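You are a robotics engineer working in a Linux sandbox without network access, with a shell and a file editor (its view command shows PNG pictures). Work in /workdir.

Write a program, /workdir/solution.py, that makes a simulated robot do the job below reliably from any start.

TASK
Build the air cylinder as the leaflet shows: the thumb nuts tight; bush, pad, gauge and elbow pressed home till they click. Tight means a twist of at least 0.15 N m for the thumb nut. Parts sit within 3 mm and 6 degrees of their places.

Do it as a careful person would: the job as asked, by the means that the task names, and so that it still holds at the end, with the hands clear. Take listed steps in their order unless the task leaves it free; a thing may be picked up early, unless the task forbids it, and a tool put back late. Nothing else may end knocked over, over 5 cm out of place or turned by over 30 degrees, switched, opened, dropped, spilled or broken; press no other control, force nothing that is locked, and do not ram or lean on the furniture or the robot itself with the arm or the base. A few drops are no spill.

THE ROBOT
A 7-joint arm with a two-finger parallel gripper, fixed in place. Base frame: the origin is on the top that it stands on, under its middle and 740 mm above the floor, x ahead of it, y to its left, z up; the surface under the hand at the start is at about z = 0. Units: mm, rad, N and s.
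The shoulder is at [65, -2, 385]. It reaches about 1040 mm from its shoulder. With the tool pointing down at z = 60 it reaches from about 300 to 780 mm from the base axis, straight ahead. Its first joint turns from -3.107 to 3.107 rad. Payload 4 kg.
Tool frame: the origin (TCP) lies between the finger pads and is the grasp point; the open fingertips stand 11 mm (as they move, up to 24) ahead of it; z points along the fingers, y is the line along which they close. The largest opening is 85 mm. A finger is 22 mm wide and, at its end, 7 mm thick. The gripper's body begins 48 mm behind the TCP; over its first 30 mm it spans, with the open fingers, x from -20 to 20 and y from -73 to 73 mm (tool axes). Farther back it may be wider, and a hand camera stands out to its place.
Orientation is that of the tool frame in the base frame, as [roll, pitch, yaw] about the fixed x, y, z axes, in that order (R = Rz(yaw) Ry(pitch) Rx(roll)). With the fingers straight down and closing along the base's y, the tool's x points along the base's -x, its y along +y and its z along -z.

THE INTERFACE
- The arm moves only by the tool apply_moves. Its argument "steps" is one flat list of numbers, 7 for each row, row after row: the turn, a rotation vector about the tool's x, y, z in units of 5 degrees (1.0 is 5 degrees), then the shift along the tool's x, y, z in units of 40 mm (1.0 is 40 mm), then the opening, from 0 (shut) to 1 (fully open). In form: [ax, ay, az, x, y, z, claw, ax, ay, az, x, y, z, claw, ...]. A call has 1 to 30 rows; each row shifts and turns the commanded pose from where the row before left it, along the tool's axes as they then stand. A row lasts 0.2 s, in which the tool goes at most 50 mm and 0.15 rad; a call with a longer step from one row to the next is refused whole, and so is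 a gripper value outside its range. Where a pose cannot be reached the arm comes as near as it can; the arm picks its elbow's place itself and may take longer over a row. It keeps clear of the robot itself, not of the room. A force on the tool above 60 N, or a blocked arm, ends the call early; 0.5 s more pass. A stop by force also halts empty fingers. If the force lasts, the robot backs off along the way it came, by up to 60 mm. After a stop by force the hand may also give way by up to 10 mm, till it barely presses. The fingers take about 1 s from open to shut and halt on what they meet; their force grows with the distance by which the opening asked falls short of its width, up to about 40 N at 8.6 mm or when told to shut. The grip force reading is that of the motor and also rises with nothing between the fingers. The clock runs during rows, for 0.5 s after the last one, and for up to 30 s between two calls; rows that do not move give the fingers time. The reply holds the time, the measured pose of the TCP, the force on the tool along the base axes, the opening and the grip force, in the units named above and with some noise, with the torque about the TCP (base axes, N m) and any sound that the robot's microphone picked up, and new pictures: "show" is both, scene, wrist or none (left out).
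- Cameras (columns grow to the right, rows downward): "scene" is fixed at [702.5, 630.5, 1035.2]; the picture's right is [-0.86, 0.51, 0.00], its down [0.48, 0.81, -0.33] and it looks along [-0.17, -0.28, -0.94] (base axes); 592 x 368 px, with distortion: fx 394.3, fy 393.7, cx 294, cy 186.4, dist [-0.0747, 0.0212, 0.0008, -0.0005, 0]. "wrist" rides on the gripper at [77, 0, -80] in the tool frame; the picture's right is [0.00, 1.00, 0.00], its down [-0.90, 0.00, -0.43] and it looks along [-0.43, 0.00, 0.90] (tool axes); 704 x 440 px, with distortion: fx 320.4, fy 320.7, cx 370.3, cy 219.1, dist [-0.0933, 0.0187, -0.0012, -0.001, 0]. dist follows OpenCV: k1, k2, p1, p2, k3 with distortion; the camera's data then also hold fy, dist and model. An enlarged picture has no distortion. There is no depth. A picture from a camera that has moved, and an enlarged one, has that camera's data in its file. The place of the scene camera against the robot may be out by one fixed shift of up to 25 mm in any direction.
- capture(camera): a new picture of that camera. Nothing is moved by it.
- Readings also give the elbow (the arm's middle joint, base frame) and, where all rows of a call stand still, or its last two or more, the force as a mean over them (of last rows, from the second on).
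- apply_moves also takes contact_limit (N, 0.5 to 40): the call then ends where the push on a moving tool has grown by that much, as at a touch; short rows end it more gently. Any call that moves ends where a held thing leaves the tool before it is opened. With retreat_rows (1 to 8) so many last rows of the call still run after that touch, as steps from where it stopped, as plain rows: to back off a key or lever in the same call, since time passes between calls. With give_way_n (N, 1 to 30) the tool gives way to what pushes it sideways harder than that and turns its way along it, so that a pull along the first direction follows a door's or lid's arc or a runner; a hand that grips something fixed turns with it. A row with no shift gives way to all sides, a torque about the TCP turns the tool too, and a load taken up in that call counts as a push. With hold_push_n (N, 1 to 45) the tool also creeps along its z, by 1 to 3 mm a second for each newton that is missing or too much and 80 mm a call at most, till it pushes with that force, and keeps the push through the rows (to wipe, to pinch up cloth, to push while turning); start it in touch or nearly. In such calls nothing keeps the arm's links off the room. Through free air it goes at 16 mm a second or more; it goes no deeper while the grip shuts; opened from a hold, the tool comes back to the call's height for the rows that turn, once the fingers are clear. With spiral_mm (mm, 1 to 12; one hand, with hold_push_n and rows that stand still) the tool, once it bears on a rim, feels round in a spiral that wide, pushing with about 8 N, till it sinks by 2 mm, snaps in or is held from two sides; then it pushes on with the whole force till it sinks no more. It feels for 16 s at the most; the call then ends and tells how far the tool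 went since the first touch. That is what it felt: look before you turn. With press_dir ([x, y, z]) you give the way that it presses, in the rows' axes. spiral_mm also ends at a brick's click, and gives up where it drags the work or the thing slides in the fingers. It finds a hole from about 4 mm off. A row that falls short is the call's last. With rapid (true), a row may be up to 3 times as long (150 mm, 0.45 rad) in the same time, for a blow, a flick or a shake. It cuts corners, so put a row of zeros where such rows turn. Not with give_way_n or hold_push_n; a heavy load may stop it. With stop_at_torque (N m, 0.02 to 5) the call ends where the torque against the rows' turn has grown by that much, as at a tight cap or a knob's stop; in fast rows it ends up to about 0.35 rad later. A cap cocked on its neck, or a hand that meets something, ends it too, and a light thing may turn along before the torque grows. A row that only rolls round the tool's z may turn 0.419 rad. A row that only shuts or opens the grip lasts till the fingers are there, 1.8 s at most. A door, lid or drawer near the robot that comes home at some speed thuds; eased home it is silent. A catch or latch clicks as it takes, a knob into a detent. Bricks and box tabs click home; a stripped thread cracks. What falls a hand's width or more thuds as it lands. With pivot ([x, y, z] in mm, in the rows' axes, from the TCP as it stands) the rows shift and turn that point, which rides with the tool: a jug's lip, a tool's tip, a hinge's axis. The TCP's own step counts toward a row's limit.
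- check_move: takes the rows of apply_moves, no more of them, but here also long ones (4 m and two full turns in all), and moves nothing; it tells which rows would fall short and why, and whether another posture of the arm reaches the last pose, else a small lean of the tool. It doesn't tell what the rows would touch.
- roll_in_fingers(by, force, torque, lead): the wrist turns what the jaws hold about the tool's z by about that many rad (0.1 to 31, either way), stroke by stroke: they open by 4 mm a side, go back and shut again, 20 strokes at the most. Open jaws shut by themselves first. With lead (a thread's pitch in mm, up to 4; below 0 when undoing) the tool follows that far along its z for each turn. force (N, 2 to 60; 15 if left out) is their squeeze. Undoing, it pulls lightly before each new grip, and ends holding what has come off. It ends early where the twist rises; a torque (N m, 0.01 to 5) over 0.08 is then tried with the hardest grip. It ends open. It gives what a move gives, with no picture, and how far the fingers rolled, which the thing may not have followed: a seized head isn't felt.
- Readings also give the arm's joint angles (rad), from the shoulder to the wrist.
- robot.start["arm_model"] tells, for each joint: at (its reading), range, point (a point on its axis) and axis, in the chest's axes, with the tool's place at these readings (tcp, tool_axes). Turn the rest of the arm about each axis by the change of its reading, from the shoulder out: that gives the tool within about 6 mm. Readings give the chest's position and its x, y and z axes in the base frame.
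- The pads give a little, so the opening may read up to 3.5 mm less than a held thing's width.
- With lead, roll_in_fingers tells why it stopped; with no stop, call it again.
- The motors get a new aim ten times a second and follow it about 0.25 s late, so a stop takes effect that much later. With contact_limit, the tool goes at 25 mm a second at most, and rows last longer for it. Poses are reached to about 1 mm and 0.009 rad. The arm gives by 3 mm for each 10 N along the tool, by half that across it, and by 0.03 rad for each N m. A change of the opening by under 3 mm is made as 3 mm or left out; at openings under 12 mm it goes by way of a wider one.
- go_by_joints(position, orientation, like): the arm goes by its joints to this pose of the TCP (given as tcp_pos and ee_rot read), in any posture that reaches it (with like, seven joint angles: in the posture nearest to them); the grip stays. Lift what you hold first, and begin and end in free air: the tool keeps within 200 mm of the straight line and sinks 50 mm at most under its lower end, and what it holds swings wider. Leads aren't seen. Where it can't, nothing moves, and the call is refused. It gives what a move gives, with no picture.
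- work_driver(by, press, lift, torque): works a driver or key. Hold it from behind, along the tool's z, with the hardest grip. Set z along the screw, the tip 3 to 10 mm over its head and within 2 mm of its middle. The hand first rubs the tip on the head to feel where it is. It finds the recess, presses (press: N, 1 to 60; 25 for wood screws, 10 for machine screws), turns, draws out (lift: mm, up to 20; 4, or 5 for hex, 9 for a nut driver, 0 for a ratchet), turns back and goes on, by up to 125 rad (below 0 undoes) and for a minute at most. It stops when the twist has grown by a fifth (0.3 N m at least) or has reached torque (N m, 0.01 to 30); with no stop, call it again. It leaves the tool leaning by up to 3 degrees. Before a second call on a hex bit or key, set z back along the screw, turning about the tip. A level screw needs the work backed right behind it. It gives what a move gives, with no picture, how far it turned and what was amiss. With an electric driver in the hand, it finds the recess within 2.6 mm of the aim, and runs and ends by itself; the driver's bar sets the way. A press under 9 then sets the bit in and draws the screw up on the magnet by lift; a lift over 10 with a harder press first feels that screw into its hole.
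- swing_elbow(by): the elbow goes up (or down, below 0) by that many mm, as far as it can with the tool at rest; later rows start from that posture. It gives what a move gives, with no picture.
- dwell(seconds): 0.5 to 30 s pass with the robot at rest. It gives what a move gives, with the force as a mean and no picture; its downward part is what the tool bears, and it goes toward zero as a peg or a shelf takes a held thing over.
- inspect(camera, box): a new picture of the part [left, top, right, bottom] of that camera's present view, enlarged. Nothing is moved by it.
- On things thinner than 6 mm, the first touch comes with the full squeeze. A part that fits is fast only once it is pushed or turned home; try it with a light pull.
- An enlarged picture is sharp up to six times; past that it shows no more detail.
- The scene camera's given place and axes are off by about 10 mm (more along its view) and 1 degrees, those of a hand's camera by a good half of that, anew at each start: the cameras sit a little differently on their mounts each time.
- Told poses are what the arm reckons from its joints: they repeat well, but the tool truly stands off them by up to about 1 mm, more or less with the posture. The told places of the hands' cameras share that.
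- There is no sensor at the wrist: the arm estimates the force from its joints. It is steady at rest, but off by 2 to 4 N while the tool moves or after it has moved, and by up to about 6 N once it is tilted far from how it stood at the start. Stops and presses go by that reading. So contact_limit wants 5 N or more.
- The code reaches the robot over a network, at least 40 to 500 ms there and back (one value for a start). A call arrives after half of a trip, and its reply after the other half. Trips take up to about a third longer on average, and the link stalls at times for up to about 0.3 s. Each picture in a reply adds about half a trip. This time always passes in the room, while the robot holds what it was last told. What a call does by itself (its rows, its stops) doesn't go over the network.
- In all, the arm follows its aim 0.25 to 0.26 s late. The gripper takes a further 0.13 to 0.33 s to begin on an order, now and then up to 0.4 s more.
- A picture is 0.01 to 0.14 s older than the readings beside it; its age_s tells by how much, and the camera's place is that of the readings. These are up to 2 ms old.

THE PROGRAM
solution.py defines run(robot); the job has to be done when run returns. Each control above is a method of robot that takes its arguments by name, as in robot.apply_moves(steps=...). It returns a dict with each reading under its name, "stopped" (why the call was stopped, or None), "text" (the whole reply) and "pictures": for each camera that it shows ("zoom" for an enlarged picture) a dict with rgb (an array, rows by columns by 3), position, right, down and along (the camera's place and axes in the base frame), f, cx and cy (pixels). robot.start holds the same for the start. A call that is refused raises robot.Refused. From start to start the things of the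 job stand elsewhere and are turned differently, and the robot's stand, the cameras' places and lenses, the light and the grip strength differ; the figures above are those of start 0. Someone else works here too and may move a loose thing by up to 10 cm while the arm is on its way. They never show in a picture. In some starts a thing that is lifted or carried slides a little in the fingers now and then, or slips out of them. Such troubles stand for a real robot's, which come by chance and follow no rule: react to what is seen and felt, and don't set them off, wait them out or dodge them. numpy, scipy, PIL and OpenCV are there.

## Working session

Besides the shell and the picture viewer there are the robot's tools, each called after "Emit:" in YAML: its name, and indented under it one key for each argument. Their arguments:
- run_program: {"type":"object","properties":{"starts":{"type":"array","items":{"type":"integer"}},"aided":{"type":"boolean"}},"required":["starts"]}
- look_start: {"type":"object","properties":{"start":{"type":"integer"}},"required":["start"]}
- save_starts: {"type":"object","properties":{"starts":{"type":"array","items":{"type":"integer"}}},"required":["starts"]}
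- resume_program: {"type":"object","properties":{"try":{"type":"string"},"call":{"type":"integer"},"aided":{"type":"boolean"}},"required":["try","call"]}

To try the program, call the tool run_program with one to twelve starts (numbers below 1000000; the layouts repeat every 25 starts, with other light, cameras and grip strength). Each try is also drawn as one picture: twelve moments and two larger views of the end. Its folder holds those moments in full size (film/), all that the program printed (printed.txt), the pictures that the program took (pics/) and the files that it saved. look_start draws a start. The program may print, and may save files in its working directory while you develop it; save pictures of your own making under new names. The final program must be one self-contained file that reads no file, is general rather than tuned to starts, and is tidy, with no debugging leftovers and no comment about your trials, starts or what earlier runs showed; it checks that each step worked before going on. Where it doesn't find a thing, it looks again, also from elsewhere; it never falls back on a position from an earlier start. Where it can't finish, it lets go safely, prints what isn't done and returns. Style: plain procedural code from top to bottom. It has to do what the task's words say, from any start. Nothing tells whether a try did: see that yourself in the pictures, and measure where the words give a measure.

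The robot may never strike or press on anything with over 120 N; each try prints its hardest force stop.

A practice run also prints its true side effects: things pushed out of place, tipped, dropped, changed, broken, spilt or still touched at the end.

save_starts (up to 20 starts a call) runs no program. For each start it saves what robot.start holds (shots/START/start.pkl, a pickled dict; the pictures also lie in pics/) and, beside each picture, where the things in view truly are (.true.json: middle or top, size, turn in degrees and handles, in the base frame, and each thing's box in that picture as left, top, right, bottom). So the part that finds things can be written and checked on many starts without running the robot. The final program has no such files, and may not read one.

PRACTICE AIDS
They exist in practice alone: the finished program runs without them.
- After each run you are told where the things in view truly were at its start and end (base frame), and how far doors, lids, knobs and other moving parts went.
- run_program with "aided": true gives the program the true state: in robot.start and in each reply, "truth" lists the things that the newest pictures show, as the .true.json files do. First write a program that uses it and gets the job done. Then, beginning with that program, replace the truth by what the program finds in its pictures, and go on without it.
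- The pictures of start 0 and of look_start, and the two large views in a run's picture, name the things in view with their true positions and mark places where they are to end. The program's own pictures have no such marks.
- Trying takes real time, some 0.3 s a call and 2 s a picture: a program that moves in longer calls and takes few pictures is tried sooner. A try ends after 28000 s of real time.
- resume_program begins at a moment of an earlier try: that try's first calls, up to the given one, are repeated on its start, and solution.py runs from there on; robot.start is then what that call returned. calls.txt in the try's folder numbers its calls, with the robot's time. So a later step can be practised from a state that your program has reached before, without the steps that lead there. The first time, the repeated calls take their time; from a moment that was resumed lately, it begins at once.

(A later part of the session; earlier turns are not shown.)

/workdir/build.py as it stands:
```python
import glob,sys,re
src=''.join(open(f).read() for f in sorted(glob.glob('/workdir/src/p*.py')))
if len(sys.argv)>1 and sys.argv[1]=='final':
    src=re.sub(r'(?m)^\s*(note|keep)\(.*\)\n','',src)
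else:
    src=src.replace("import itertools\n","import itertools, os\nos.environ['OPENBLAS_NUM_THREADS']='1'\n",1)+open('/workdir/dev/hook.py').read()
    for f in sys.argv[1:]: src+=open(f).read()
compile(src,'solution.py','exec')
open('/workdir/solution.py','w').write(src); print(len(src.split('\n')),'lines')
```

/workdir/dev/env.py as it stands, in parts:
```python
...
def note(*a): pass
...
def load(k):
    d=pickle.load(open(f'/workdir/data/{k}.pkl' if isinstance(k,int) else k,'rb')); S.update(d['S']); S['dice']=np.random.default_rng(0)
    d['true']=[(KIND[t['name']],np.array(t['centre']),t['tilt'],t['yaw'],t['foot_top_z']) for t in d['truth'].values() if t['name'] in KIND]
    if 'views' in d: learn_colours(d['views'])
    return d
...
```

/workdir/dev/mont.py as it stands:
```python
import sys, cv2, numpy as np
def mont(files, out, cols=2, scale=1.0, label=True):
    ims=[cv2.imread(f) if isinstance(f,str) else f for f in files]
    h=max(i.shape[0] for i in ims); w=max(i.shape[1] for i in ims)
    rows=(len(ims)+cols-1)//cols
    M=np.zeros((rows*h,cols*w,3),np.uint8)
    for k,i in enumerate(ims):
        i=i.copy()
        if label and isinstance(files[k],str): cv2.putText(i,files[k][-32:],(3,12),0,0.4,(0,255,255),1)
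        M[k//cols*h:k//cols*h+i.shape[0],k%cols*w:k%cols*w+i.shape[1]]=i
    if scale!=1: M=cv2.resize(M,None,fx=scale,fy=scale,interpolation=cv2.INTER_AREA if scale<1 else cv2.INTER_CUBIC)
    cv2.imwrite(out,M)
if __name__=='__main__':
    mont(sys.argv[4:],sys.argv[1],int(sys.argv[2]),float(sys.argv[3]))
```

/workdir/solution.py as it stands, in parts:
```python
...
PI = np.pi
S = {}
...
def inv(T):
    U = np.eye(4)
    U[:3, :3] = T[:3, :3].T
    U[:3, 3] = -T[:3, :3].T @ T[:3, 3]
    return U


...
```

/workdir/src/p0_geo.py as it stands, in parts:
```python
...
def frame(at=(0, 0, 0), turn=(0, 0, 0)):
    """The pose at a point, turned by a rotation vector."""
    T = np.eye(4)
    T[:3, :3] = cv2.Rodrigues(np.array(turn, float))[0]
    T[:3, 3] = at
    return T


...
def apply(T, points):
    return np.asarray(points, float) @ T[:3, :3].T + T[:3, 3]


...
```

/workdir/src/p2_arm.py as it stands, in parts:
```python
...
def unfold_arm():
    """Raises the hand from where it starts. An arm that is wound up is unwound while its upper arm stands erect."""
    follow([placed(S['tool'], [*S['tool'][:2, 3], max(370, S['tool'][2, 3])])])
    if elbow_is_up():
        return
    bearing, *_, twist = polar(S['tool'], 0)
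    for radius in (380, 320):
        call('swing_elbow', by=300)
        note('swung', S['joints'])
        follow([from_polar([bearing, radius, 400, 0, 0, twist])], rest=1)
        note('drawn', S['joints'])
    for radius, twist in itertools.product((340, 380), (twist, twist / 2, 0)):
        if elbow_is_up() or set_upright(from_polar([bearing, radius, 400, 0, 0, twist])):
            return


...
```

Emit:
run_program:
  starts: [17,22,42,47,67,72]
  aided: true

```text
start 17: the program ran to its end; ended at 65 s after 24 calls; force stops 0; side effects: none; picture: runs/032_start17/film.png
truly, at the start (base frame, mm): clear barrel middle [306.0, 210.0, 41.0], turned -50.0 degrees; piston middle [136.0, 476.0, 66.0], turned -47.0 degrees; stop tube middle [513.0, 152.0, 10.0], turned 68.0 degrees; bumper ring middle [474.0, 244.0, 13.0], turned -29.0 degrees; return spring middle [83.0, 379.0, 22.0], turned 163.0 degrees; front cap middle [524.0, 357.0, 18.0], turned -5.0 degrees; thumb nut middle [495.0, 434.0, 11.0], turned -11.0 degrees; thumb nut middle [425.0, 367.0, 11.0], turned 112.0 degrees; thumb nut middle [385.0, 225.0, 19.0], turned 62.0 degrees; thumb nut middle [689.0, 431.0, 11.0], turned -111.0 degrees; guide bush middle [277.0, 354.0, 22.0], turned -15.0 degrees; rod pad middle [441.0, 162.0, 10.0], turned 164.0 degrees; small gauge middle [683.0, 376.0, 26.0], turned -64.0 degrees; port elbow middle [748.0, 392.0, 9.0], turned 9.0 degrees
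truly, at the end (base frame, mm): clear barrel middle [306.0, 210.0, 41.0], turned -50.0 degrees; piston middle [136.0, 476.0, 66.0], turned -47.0 degrees; stop tube middle [513.0, 152.0, 10.0], turned 68.0 degrees; bumper ring middle [474.0, 244.0, 13.0], turned -29.0 degrees; return spring middle [83.0, 379.0, 22.0], turned 163.0 degrees; front cap middle [524.0, 357.0, 18.0], turned -5.0 degrees; thumb nut middle [495.0, 434.0, 11.0], turned -11.0 degrees; thumb nut middle [425.0, 367.0, 11.0], turned 112.0 degrees; thumb nut middle [385.0, 225.0, 19.0], turned 62.0 degrees; thumb nut middle [689.0, 431.0, 11.0], turned -111.0 degrees; guide bush middle [277.0, 354.0, 22.0], turned -15.0 degrees; rod pad middle [441.0, 162.0, 10.0], turned 164.0 degrees; small gauge middle [683.0, 376.0, 26.0], turned -64.0 degrees; port elbow middle [748.0, 392.0, 9.0], turned 9.0 degrees; nut board middle [671.0, 258.0, 11.0], turned -11.0 degrees; piston board middle [198.0, 287.0, 14.0], turned 0.0 degrees

start 22: the program ran to its end; ended at 67 s after 23 calls; force stops 0; side effects: none; picture: runs/032_start22/film.png
truly, at the start (base frame, mm): clear barrel middle [665.0, 152.0, 40.0], turned -109.0 degrees; piston middle [794.0, 73.0, 66.0], turned -111.0 degrees; stop tube middle [847.0, 210.0, 19.0], turned 166.0 degrees; bumper ring middle [580.0, 462.0, 5.0], turned 22.0 degrees; return spring middle [464.0, 145.0, 22.0], turned 169.0 degrees; front cap middle [369.0, 223.0, 26.0], turned 179.0 degrees; thumb nut middle [446.0, 472.0, 11.0], turned -142.0 degrees; thumb nut middle [516.0, 392.0, 11.0], turned -131.0 degrees; thumb nut middle [279.0, 94.0, 11.0], turned 178.0 degrees; thumb nut middle [441.0, 318.0, 19.0], turned -89.0 degrees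; guide bush middle [577.0, 391.0, 13.0], turned -138.0 degrees; rod pad middle [286.0, 400.0, 19.0], turned -89.0 degrees; small gauge middle [165.0, 286.0, 17.0], turned -166.0 degrees; port elbow middle [165.0, 189.0, 19.0], turned 147.0 degrees; air cylinder leaflet middle [528.0, -26.0, 133.0], turned 176.0 degrees
truly, at the end (base frame, mm): clear barrel middle [665.0, 152.0, 40.0], turned -109.0 degrees; stop tube middle [847.0, 210.0, 19.0], turned 166.0 degrees; bumper ring middle [580.0, 462.0, 5.0], turned 22.0 degrees; return spring middle [464.0, 145.0, 22.0], turned 169.0 degrees; front cap middle [369.0, 223.0, 26.0], turned 179.0 degrees; thumb nut middle [446.0, 472.0, 11.0], turned -142.0 degrees; thumb nut middle [516.0, 392.0, 11.0], turned -131.0 degrees; thumb nut middle [279.0, 94.0, 11.0], turned 178.0 degrees; thumb nut middle [441.0, 318.0, 19.0], turned -89.0 degrees; guide bush middle [577.0, 391.0, 13.0], turned -138.0 degrees; rod pad middle [286.0, 400.0, 19.0], turned -89.0 degrees; small gauge middle [165.0, 286.0, 17.0], turned -166.0 degrees; port elbow middle [165.0, 189.0, 19.0], turned 147.0 degrees; air cylinder leaflet middle [528.0, -26.0, 133.0], turned 176.0 degrees; piston board middle [770.0, 276.0, 14.0], turned 178.0 degrees; nut board middle [317.0, 278.0, 11.0], turned 179.0 degrees

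start 42: the program ran to its end; ended at 46 s after 19 calls; force stops 0; side effects: none; picture: runs/032_start42/film.png
truly, at the start (base frame, mm): clear barrel middle [306.0, 210.0, 41.0], turned -50.0 degrees; piston middle [136.0, 476.0, 66.0], turned -47.0 degrees; stop tube middle [513.0, 152.0, 10.0], turned 68.0 degrees; bumper ring middle [474.0, 244.0, 13.0], turned -29.0 degrees; return spring middle [83.0, 379.0, 22.0], turned 163.0 degrees; front cap middle [524.0, 357.0, 18.0], turned -5.0 degrees; thumb nut middle [495.0, 434.0, 11.0], turned -11.0 degrees; thumb nut middle [425.0, 367.0, 11.0], turned 112.0 degrees; thumb nut middle [385.0, 225.0, 19.0], turned 62.0 degrees; thumb nut middle [689.0, 431.0, 11.0], turned -111.0 degrees; guide bush middle [277.0, 354.0, 22.0], turned -15.0 degrees; rod pad middle [441.0, 162.0, 10.0], turned 164.0 degrees; small gauge middle [683.0, 376.0, 26.0], turned -64.0 degrees; port elbow middle [748.0, 392.0, 9.0], turned 9.0 degrees; air cylinder leaflet middle [416.0, 585.0, 133.0], turned 1.0 degrees; piston board middle [198.0, 287.0, 14.0], turned 0.0 degrees
truly, at the end (base frame, mm): clear barrel middle [306.0, 210.0, 41.0], turned -50.0 degrees; piston middle [136.0, 476.0, 66.0], turned -47.0 degrees; stop tube middle [513.0, 152.0, 10.0], turned 68.0 degrees; bumper ring middle [474.0, 244.0, 13.0], turned -29.0 degrees; return spring middle [83.0, 379.0, 22.0], turned 163.0 degrees; front cap middle [524.0, 357.0, 18.0], turned -5.0 degrees; thumb nut middle [495.0, 434.0, 11.0], turned -11.0 degrees; thumb nut middle [425.0, 367.0, 11.0], turned 112.0 degrees; thumb nut middle [385.0, 225.0, 19.0], turned 62.0 degrees; thumb nut middle [689.0, 431.0, 11.0], turned -111.0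 degrees; guide bush middle [277.0, 354.0, 22.0], turned -15.0 degrees; rod pad middle [441.0, 162.0, 10.0], turned 164.0 degrees; small gauge middle [683.0, 376.0, 26.0], turned -64.0 degrees; port elbow middle [748.0, 392.0, 9.0], turned 9.0 degrees; nut board middle [671.0, 258.0, 11.0], turned -11.0 degrees; piston board middle [198.0, 287.0, 14.0], turned 0.0 degrees

start 47: the program ran to its end; ended at 37 s after 18 calls; force stops 0; side effects: none; picture: runs/032_start47/film.png
truly, at the start (base frame, mm): clear barrel middle [665.0, 152.0, 40.0], turned -109.0 degrees; piston middle [794.0, 73.0, 66.0], turned -111.0 degrees; stop tube middle [847.0, 210.0, 19.0], turned 166.0 degrees; bumper ring middle [580.0, 462.0, 5.0], turned 22.0 degrees; return spring middle [464.0, 145.0, 22.0], turned 169.0 degrees; front cap middle [369.0, 223.0, 26.0], turned 179.0 degrees; thumb nut middle [446.0, 472.0, 11.0], turned -142.0 degrees; thumb nut middle [516.0, 392.0, 11.0], turned -131.0 degrees; thumb nut middle [279.0, 94.0, 11.0], turned 178.0 degrees; thumb nut middle [441.0, 318.0, 19.0], turned -89.0 degrees; guide bush middle [577.0, 391.0, 13.0], turned -138.0 degrees; rod pad middle [286.0, 400.0, 19.0], turned -89.0 degrees; small gauge middle [165.0, 286.0, 17.0], turned -166.0 degrees; port elbow middle [165.0, 189.0, 19.0], turned 147.0 degrees; air cylinder leaflet middle [528.0, -26.0, 133.0], turned 176.0 degrees; nut board middle [317.0, 278.0, 11.0], turned 179.0 degrees
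truly, at the end (base frame, mm): clear barrel middle [665.0, 152.0, 40.0], turned -109.0 degrees; piston middle [794.0, 73.0, 66.0], turned -111.0 degrees; stop tube middle [847.0, 210.0, 19.0], turned 166.0 degrees; bumper ring middle [580.0, 462.0, 5.0], turned 22.0 degrees; return spring middle [464.0, 145.0, 22.0], turned 169.0 degrees; front cap middle [369.0, 223.0, 26.0], turned 179.0 degrees; thumb nut middle [446.0, 472.0, 11.0], turned -142.0 degrees; thumb nut middle [516.0, 392.0, 11.0], turned -131.0 degrees; thumb nut middle [279.0, 94.0, 11.0], turned 178.0 degrees; thumb nut middle [441.0, 318.0, 19.0], turned -89.0 degrees; guide bush middle [577.0, 391.0, 13.0], turned -138.0 degrees; rod pad middle [286.0, 400.0, 19.0], turned -89.0 degrees; small gauge middle [165.0, 286.0, 17.0], turned -166.0 degrees; port elbow middle [165.0, 189.0, 19.0], turned 147.0 degrees; air cylinder leaflet middle [528.0, -26.0, 133.0], turned 176.0 degrees; piston board middle [770.0, 276.0, 14.0], turned 178.0 degrees

start 67: the program ran to its end; ended at 54 s after 20 calls; force stops 0; side effects: none; picture: runs/032_start67/film.png
truly, at the start (base frame, mm): clear barrel middle [306.0, 210.0, 41.0], turned -50.0 degrees; piston middle [136.0, 476.0, 66.0], turned -47.0 degrees; stop tube middle [513.0, 151.0, 10.0], turned 68.0 degrees; bumper ring middle [474.0, 244.0, 13.0], turned -29.0 degrees; return spring middle [84.0, 379.0, 22.0], turned 163.0 degrees; front cap middle [524.0, 357.0, 18.0], turned -5.0 degrees; thumb nut middle [495.0, 434.0, 11.0], turned -11.0 degrees; thumb nut middle [425.0, 367.0, 11.0], turned 112.0 degrees; thumb nut middle [385.0, 225.0, 19.0], turned 62.0 degrees; thumb nut middle [689.0, 430.0, 11.0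], turned -111.0 degrees; guide bush middle [277.0, 354.0, 22.0], turned -15.0 degrees; rod pad middle [441.0, 162.0, 10.0], turned 164.0 degrees; small gauge middle [683.0, 375.0, 26.0], turned -64.0 degrees; port elbow middle [748.0, 391.0, 9.0], turned 9.0 degrees; air cylinder leaflet middle [416.0, 585.0, 133.0], turned 1.0 degrees; nut board middle [671.0, 258.0, 11.0], turned -11.0 degrees
truly, at the end (base frame, mm): clear barrel middle [306.0, 210.0, 41.0], turned -50.0 degrees; piston middle [136.0, 476.0, 66.0], turned -47.0 degrees; stop tube middle [513.0, 151.0, 10.0], turned 68.0 degrees; bumper ring middle [474.0, 244.0, 13.0], turned -29.0 degrees; return spring middle [84.0, 379.0, 22.0], turned 163.0 degrees; front cap middle [524.0, 357.0, 18.0], turned -5.0 degrees; thumb nut middle [495.0, 434.0, 11.0], turned -11.0 degrees; thumb nut middle [425.0, 367.0, 11.0], turned 112.0 degrees; thumb nut middle [385.0, 225.0, 19.0], turned 62.0 degrees; thumb nut middle [689.0, 430.0, 11.0], turned -111.0 degrees; guide bush middle [277.0, 354.0, 22.0], turned -15.0 degrees; rod pad middle [441.0, 162.0, 10.0], turned 164.0 degrees; small gauge middle [683.0, 375.0, 26.0], turned -64.0 degrees; port elbow middle [748.0, 391.0, 9.0], turned 9.0 degrees; nut board middle [671.0, 258.0, 11.0], turned -11.0 degrees; piston board middle [198.0, 287.0, 14.0], turned 0.0 degrees

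start 72: the program ran to its end; ended at 54 s after 20 calls; force stops 0; side effects: none; picture: runs/032_start72/film.png
truly, at the start (base frame, mm): clear barrel middle [665.0, 152.0, 40.0], turned -109.0 degrees; piston middle [794.0, 73.0, 66.0], turned -111.0 degrees; stop tube middle [847.0, 210.0, 19.0], turned 166.0 degrees; bumper ring middle [580.0, 462.0, 5.0], turned 22.0 degrees; return spring middle [464.0, 145.0, 22.0], turned 169.0 degrees; front cap middle [369.0, 223.0, 26.0], turned 179.0 degrees; thumb nut middle [446.0, 472.0, 11.0], turned -142.0 degrees; thumb nut middle [516.0, 392.0, 11.0], turned -131.0 degrees; thumb nut middle [279.0, 94.0, 11.0], turned 178.0 degrees; thumb nut middle [441.0, 318.0, 19.0], turned -89.0 degrees; guide bush middle [577.0, 391.0, 13.0], turned -138.0 degrees; rod pad middle [286.0, 400.0, 19.0], turned -89.0 degrees; small gauge middle [165.0, 286.0, 17.0], turned -166.0 degrees; port elbow middle [165.0, 189.0, 19.0], turned 147.0 degrees; air cylinder leaflet middle [528.0, -26.0, 133.0], turned 176.0 degrees
truly, at the end (base frame, mm): clear barrel middle [665.0, 152.0, 40.0], turned -109.0 degrees; piston middle [794.0, 73.0, 66.0], turned -111.0 degrees; stop tube middle [847.0, 210.0, 19.0], turned 166.0 degrees; bumper ring middle [580.0, 462.0, 5.0], turned 22.0 degrees; return spring middle [464.0, 145.0, 22.0], turned 169.0 degrees; front cap middle [369.0, 223.0, 26.0], turned 179.0 degrees; thumb nut middle [446.0, 472.0, 11.0], turned -142.0 degrees; thumb nut middle [516.0, 392.0, 11.0], turned -131.0 degrees; thumb nut middle [279.0, 94.0, 11.0], turned 178.0 degrees; thumb nut middle [441.0, 318.0, 19.0], turned -89.0 degrees; guide bush middle [577.0, 391.0, 13.0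], turned -138.0 degrees; rod pad middle [286.0, 400.0, 19.0], turned -89.0 degrees; small gauge middle [165.0, 286.0, 17.0], turned -166.0 degrees; port elbow middle [165.0, 189.0, 19.0], turned 147.0 degrees; air cylinder leaflet middle [528.0, -26.0, 133.0], turned 176.0 degrees; piston board middle [770.0, 276.0, 14.0], turned 178.0 degrees
```

```bash
cd /workdir && for k in 17 22 42 47 67 72; do echo == $k; grep -vE "view|white|ports" runs/032_start$k/log.txt | cut -c1-130 | head -12; done
```

```text
== 17
[2 4s] swung [ 2.5 -0.3  2.3  1.7  0.3  1.2  2.9]
[3 5s] drawn [ 2.3 -0.3  2.2  1.7  0.2  1.3  2.9]
[4 6s] swung [ 2.6 -0.2  2.5  1.7  0.1  1.3  3.1]
[5 8s] drawn [ 1.9 -0.1  1.8  1.9  0.1  1.3  3.1]
[6 15s]   < go_by_joints None q [-0.4  0.1 -0.4  1.8  0.1  1.3  3.1] F [ 0.8  0.7 -1.2] | 
[6 15s]     no route
[6 15s]     no route
[6 15s]     no route
[8 21s] fixture [414.9 277.1   9.2] 0.77
[10 27s]   < go_by_joints None q [ 0.5  0.4 -0.   1.4  0.   1.3 -0. ] F [ 1.1 -0.5 -0.9] | 
[24 65s] prepared [-0.4  0.7 -0.5  1.8 -0.3  1.   1.7]
[24 65s] end real 49.28 cpu 3.78
== 22
[2 4s] swung [-2.6 -0.3 -2.4  1.6 -0.2  1.3 -2.9]
[3 6s] drawn [-2.6 -0.2 -2.4  1.7 -0.2  1.3 -2.9]
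[4 7s] swung [-2.9 -0.2 -2.8  1.7 -0.1  1.3 -3. ]
[5 9s] drawn [-2.7 -0.1 -2.6  1.8 -0.   1.3 -3. ]
[6 27s]   < go_by_joints None q [-0.5  0.1 -0.6  1.8  0.1  1.3  3. ] F [1.6 0.4 1. ] | 
[8 31s] fixture [532.1 280.4  -1.4] 0.66
[10 38s]   < go_by_joints None q [ 0.7  0.4 -0.   1.4  0.   1.3  0. ] F [3.3 0.9 0.5] | 
[23 66s] prepared [ 0.4  0.8  0.1  1.1 -0.2  1.4 -1.8]
[23 66s] end real 52.40 cpu 3.29
== 42
[3 5s] fixture [408.  269.3   0.5] 0.77
[5 11s]   < go_by_joints None q [ 0.4  0.4 -0.   1.4  0.   1.3 -0. ] F [ 1.5 -1.5  0.9] | 
[19 46s] prepared [-0.3  0.7 -0.4  1.8 -0.4  1.   1.8]
[19 46s] end real 36.27 cpu 3.23
== 47
[3 6s] fixture [535.7 276.2   8.4] 0.79
[5 12s]   < go_by_joints None q [ 0.7  0.4 -0.   1.4  0.   1.3  0. ] F [-0.8 -0.6  0.3] | 
[18 37s] prepared [ 0.4  0.8  0.2  1.  -0.3  1.5 -1.8]
[18 37s] end real 33.32 cpu 3.82
== 67
[3 6s] fixture [410.4 278.6   3.7] 0.80
[5 13s]   < go_by_joints None q [ 0.4  0.4 -0.   1.4  0.   1.3 -0. ] F [-0.5  0.3  2.8] | 
[20 54s] prepared [-0.2  0.6 -0.2  1.8 -0.5  1.   1.9]
[20 54s] end real 43.54 cpu 4.06
== 72
[4 9s] fixture [540.7 280.    7.3] 0.69
[6 16s]   < go_by_joints None q [ 0.6  0.4 -0.1  1.4  0.   1.3 -0. ] F [ 0.1  0.9 -0.4] | 
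[18 48s]     no route
[18 48s]     no route
[18 48s]     no route
[20 54s] prepared [-0.1  0.7 -0.1  1.5 -0.5  1.1  1.5]
[20 54s] end real 42.37 cpu 4.75
```

```bash
cd /workdir && python3 - <<'E'
p='src/p2_arm.py'; s=open(p).read()
s=s.replace("        note('swung', S['joints'])\n","").replace("        note('drawn', S['joints'])\n","").replace("(twist, twist / 2, 0)","(0, twist / 2, twist)")
open(p,'w').write(s)
p='src/p6_hand.py'; s=open(p).read()
print([l for l in s.split('\n') if 'capture' in l])
E
python3 build.py; df -h /workdir | tail -1; du -sh runs shots
```

```text
["        note('  resisted', resisted, [n for n in _high(call('capture', camera='wrist')) if abs(n[0][0] - nut['pose'][0, 3]) + abs(n[0][1] - nut['pose'][1, 3]) < 9])"]
2024 lines
/dev/vda        252G  9.7G   72G  12% /
7.8G	runs
57M	shots
```

Emit:
save_starts:
  starts: [100,101,102,103,104,105,106,107,108,109,110,111,112,113,114,115,116,117,118,119]

```text
shots/100: start.pkl, pics/000_scene.true.json, pics/000_wrist.true.json
shots/101: start.pkl, pics/000_scene.true.json, pics/000_wrist.true.json
shots/102: start.pkl, pics/000_scene.true.json, pics/000_wrist.true.json
shots/103: start.pkl, pics/000_scene.true.json, pics/000_wrist.true.json
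shots/104: start.pkl, pics/000_scene.true.json, pics/000_wrist.true.json
shots/105: start.pkl, pics/000_scene.true.json, pics/000_wrist.true.json
shots/106: start.pkl, pics/000_scene.true.json, pics/000_wrist.true.json
shots/107: start.pkl, pics/000_scene.true.json, pics/000_wrist.true.json
shots/108: start.pkl, pics/000_scene.true.json, pics/000_wrist.true.json
shots/109: start.pkl, pics/000_scene.true.json, pics/000_wrist.true.json
shots/110: start.pkl, pics/000_scene.true.json, pics/000_wrist.true.json
shots/111: start.pkl, pics/000_scene.true.json, pics/000_wrist.true.json
shots/112: start.pkl, pics/000_scene.true.json, pics/000_wrist.true.json
shots/113: start.pkl, pics/000_scene.true.json, pics/000_wrist.true.json
shots/114: start.pkl, pics/000_scene.true.json, pics/000_wrist.true.json
shots/115: start.pkl, pics/000_scene.true.json, pics/000_wrist.true.json
shots/116: start.pkl, pics/000_scene.true.json, pics/000_wrist.true.json
shots/117: start.pkl, pics/000_scene.true.json, pics/000_wrist.true.json
shots/118: start.pkl, pics/000_scene.true.json, pics/000_wrist.true.json
shots/119: start.pkl, pics/000_scene.true.json, pics/000_wrist.true.json
```

Emit:
save_starts:
  starts: [120,121,122,123,124,125,126,127,128,129,130,131,132,133,134,135,136,137,138,139]

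```text
shots/120: start.pkl, pics/000_scene.true.json, pics/000_wrist.true.json
shots/121: start.pkl, pics/000_scene.true.json, pics/000_wrist.true.json
shots/122: start.pkl, pics/000_scene.true.json, pics/000_wrist.true.json
shots/123: start.pkl, pics/000_scene.true.json, pics/000_wrist.true.json
shots/124: start.pkl, pics/000_scene.true.json, pics/000_wrist.true.json
shots/125: start.pkl, pics/000_scene.true.json, pics/000_wrist.true.json
shots/126: start.pkl, pics/000_scene.true.json, pics/000_wrist.true.json
shots/127: start.pkl, pics/000_scene.true.json, pics/000_wrist.true.json
shots/128: start.pkl, pics/000_scene.true.json, pics/000_wrist.true.json
shots/129: start.pkl, pics/000_scene.true.json, pics/000_wrist.true.json
shots/130: start.pkl, pics/000_scene.true.json, pics/000_wrist.true.json
shots/131: start.pkl, pics/000_scene.true.json, pics/000_wrist.true.json
shots/132: start.pkl, pics/000_scene.true.json, pics/000_wrist.true.json
shots/133: start.pkl, pics/000_scene.true.json, pics/000_wrist.true.json
shots/134: start.pkl, pics/000_scene.true.json, pics/000_wrist.true.json
shots/135: start.pkl, pics/000_scene.true.json, pics/000_wrist.true.json
shots/136: start.pkl, pics/000_scene.true.json, pics/000_wrist.true.json
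shots/137: start.pkl, pics/000_scene.true.json, pics/000_wrist.true.json
shots/138: start.pkl, pics/000_scene.true.json, pics/000_wrist.true.json
shots/139: start.pkl, pics/000_scene.true.json, pics/000_wrist.true.json
```

```bash
cd /workdir && cat > /tmp/d.py <<'E'
exec(open('/workdir/dev/env.py').read())
for k in range(100,140):
    st=pickle.load(open(f'shots/{k}/start.pkl','rb'))
    sc=st['pictures']['scene']
    c=np.array(sc['position'])-np.array(sc['along'])*sc['position'][2]/sc['along'][2]
    d=pickle.load(open(f'data/{k%25}.pkl','rb')) if os.path.exists(f'data/{k%25}.pkl') else None
    F=d['S']['fixture'] if d else frame((416,277,0))
    q=np.array(st['joint angles'])
    print(k,'' if q[1]>0 and abs(q[2])<1.3 else 'ODD', np.array(st['tcp_pos']).round(),q.round(1),np.array(st['ee_rot']).round(1) if abs(abs(np.array(st['ee_rot']))-[PI,0,PI]).max()>0.1 else '','c',apply(inv(F),c)[:2].round(),'tcp',apply(inv(F),st['tcp_pos'])[:2].round(),round(sc['position'][2]))
E
python3 /tmp/d.py
```

```text
100 ODD [422. -70. 403.] [-2.4 -0.7 -1.4  1.7 -0.7  1.6 -2.1]  c [  -1. -103.] tcp [107. 343.] 1078
101  [202. 428. 380.] [ 1.2  0.4 -0.1  1.5  0.   1.3  1.9]  c [ -2. 146.] tcp [-169.  152.] 749
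102  [481.  72. 367.] [-0.4  0.5 -0.9  1.6  0.4  1.3  2.6]  c [71. 96.] tcp [ 49. 101.] 720
103  [ 466. -258.  365.] [-0.3  0.5  0.4  1.4 -0.2  1.3 -2.4]  c [-127.  -70.] tcp [  -9. -130.] 1029
104  [458. 293. 368.] [ 0.5  0.5 -0.3  1.4  0.1  1.3  2.4]  c [ 33. -56.] tcp [38. 17.] 1062
105  [458. 292. 368.] [ 0.5  0.5 -0.3  1.4  0.1  1.3  2.4]  c [ 6. 48.] tcp [-62.  15.] 761
106  [475. 264. 343.] [ 0.3  0.5 -0.4  1.4  0.2  1.2  2.4]  c [-88. -17.] tcp [ 55. -92.] 713
107  [ 353. -368.  361.] [-0.9  0.4  0.1  1.5 -0.   1.3 -2.2]  c [-82. -16.] tcp [  90. -288.] 784
108  [447.  66. 398.] [-0.6  0.4 -1.1  1.6  0.4  1.3  2.6]  c [27. -2.] tcp [-251.   87.] 1032
109  [ 465. -281.  374.] [-0.3  0.5  0.5  1.4 -0.2  1.3 -2.4]  c [13. 30.] tcp [   8. -146.] 784
110  [131. 474. 307.] [ 1.3  0.5 -0.1  1.5  0.1  1.1  1.7]  c [-35.  30.] tcp [-239.  197.] 1284
111  [373. 364. 388.] [ 0.9  0.4  0.1  1.4 -0.   1.3  2.3]  c [-39. -20.] tcp [-47.  86.] 1033
112  [323. 346. 367.] [ 0.8  0.3 -0.1  1.6  0.   1.2  2.2]  c [-61. -19.] tcp [-197.   69.] 978
113  [ 104. -448.  330.] [-1.4  0.4  0.1  1.6 -0.   1.1 -1.6]  c [-49. -98.] tcp [ -21. -173.] 1368
114  [ 266. -415.  367.] [-1.1  0.4  0.1  1.5 -0.   1.3 -2. ]  c [-44. -36.] tcp [ -38. -383.] 1007
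115  [516. -29. 299.] [ 0.6  0.6  1.   1.7 -0.5  1.2 -2.6]  c [-19.   9.] tcp [ 14. 203.] 1021
116  [543. -24. 319.] [-0.7  0.7 -1.1  1.5  0.7  1.3  2.6]  c [-6. 41.] tcp [ 123. -301.] 1363
117  [319. 290. 358.] [ 0.7  0.2 -0.1  1.7  0.   1.2  2.3]  c [29. 34.] tcp [-97.  13.] 1016
118  [474. 236. 316.] [ 0.2  0.5 -0.5  1.5  0.3  1.2  2.4]  c [-13. -62.] tcp [-96.   8.] 1031
119  [523. 249. 317.] [ 0.2  0.6 -0.5  1.3  0.3  1.2  2.4]  c [-46. -73.] tcp [-46.  22.] 884
120  [444. 180. 316.] [-0.   0.5 -0.7  1.7  0.3  1.1  2.4]  c [-24.  18.] tcp [-77. -96.] 1007
121  [451.  89. 367.] [-0.4  0.4 -0.8  1.7  0.3  1.2  2.6]  c [ 27. -55.] tcp [-264.  104.] 1122
122  [369. -71. 293.] [ 0.8  0.3  1.3  2.1 -0.4  1.  -2.4]  c [-45. -98.] tcp [160. 343.] 992
123  [183. 422. 401.] [ 1.3  0.3 -0.   1.5  0.   1.3  1.8]  c [-10. -85.] tcp [-288.  144.] 1057
124  [179. 423. 390.] [ 1.2  0.3 -0.1  1.5  0.   1.3  1.8]  c [80. 92.] tcp [-242.  146.] 957
125  [543. -18. 338.] [ 0.5  0.6  0.8  1.5 -0.4  1.3 -2.7]  c [ 26. -75.] tcp [-14. 292.] 1031
126  [193. 434. 377.] [ 1.2  0.4 -0.1  1.5  0.   1.3  1.8]  c [ 40. -13.] tcp [-177.  157.] 1118
127  [470. 155. 317.] [-0.2  0.5 -0.8  1.6  0.4  1.1  2.4]  c [21. 40.] tcp [60. 18.] 1057
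128  [ 356. -410.  337.] [-0.8  0.5  0.2  1.4 -0.1  1.2 -2.1]  c [-37.  53.] tcp [  21. -316.] 1056
129  [204. 412. 361.] [ 1.2  0.3 -0.1  1.6  0.   1.2  1.9]  c [ 20. -36.] tcp [-216.  136.] 1051
130  [354. 275. 310.] [ 0.6  0.3 -0.2  1.8  0.1  1.   2.3]  c [  3. -44.] tcp [-166.   -3.] 1033
131  [464.  83. 403.] [-0.6  0.5 -1.2  1.5  0.5  1.4  2.5]  c [ 28. -19.] tcp [66. 89.] 1036
132  [542.  75. 298.] [-0.4  0.7 -1.   1.5  0.7  1.3  2.5]  c [ 37. -59.] tcp [-90. 159.] 1116
133  [ 253. -384.  394.] [-1.1  0.3  0.   1.5 -0.   1.3 -2. ]  c [23. 38.] tcp [ -72. -369.] 1037
134  [546.  -6. 356.] [-0.6  0.7 -1.   1.4  0.6  1.4  2.7]  c [ 55. -83.] tcp [-129.  106.] 1092
135  [444. 313. 365.] [ 0.6  0.5 -0.2  1.4  0.1  1.3  2.4]  c [-165.   35.] tcp [74. 37.] 835
136  [486.   5. 397.] [-0.7  0.5 -1.1  1.5  0.5  1.4  2.7]  c [-46.  81.] tcp [  66. -272.] 1041
137  [430. 146. 301.] [-0.2  0.4 -0.8  1.8  0.4  1.   2.4]  c [-17. -15.] tcp [ -91. -131.] 1017
138  [   0. -460.  361.] [-1.7  0.4  0.1  1.5 -0.   1.2 -1.4]  c [ -55. -104.] tcp [  -9. -277.] 1357
139  [480. 255. 376.] [ 0.3  0.5 -0.5  1.3  0.2  1.3  2.4]  c [-48.   8.] tcp [-361.  241.] 1061
```

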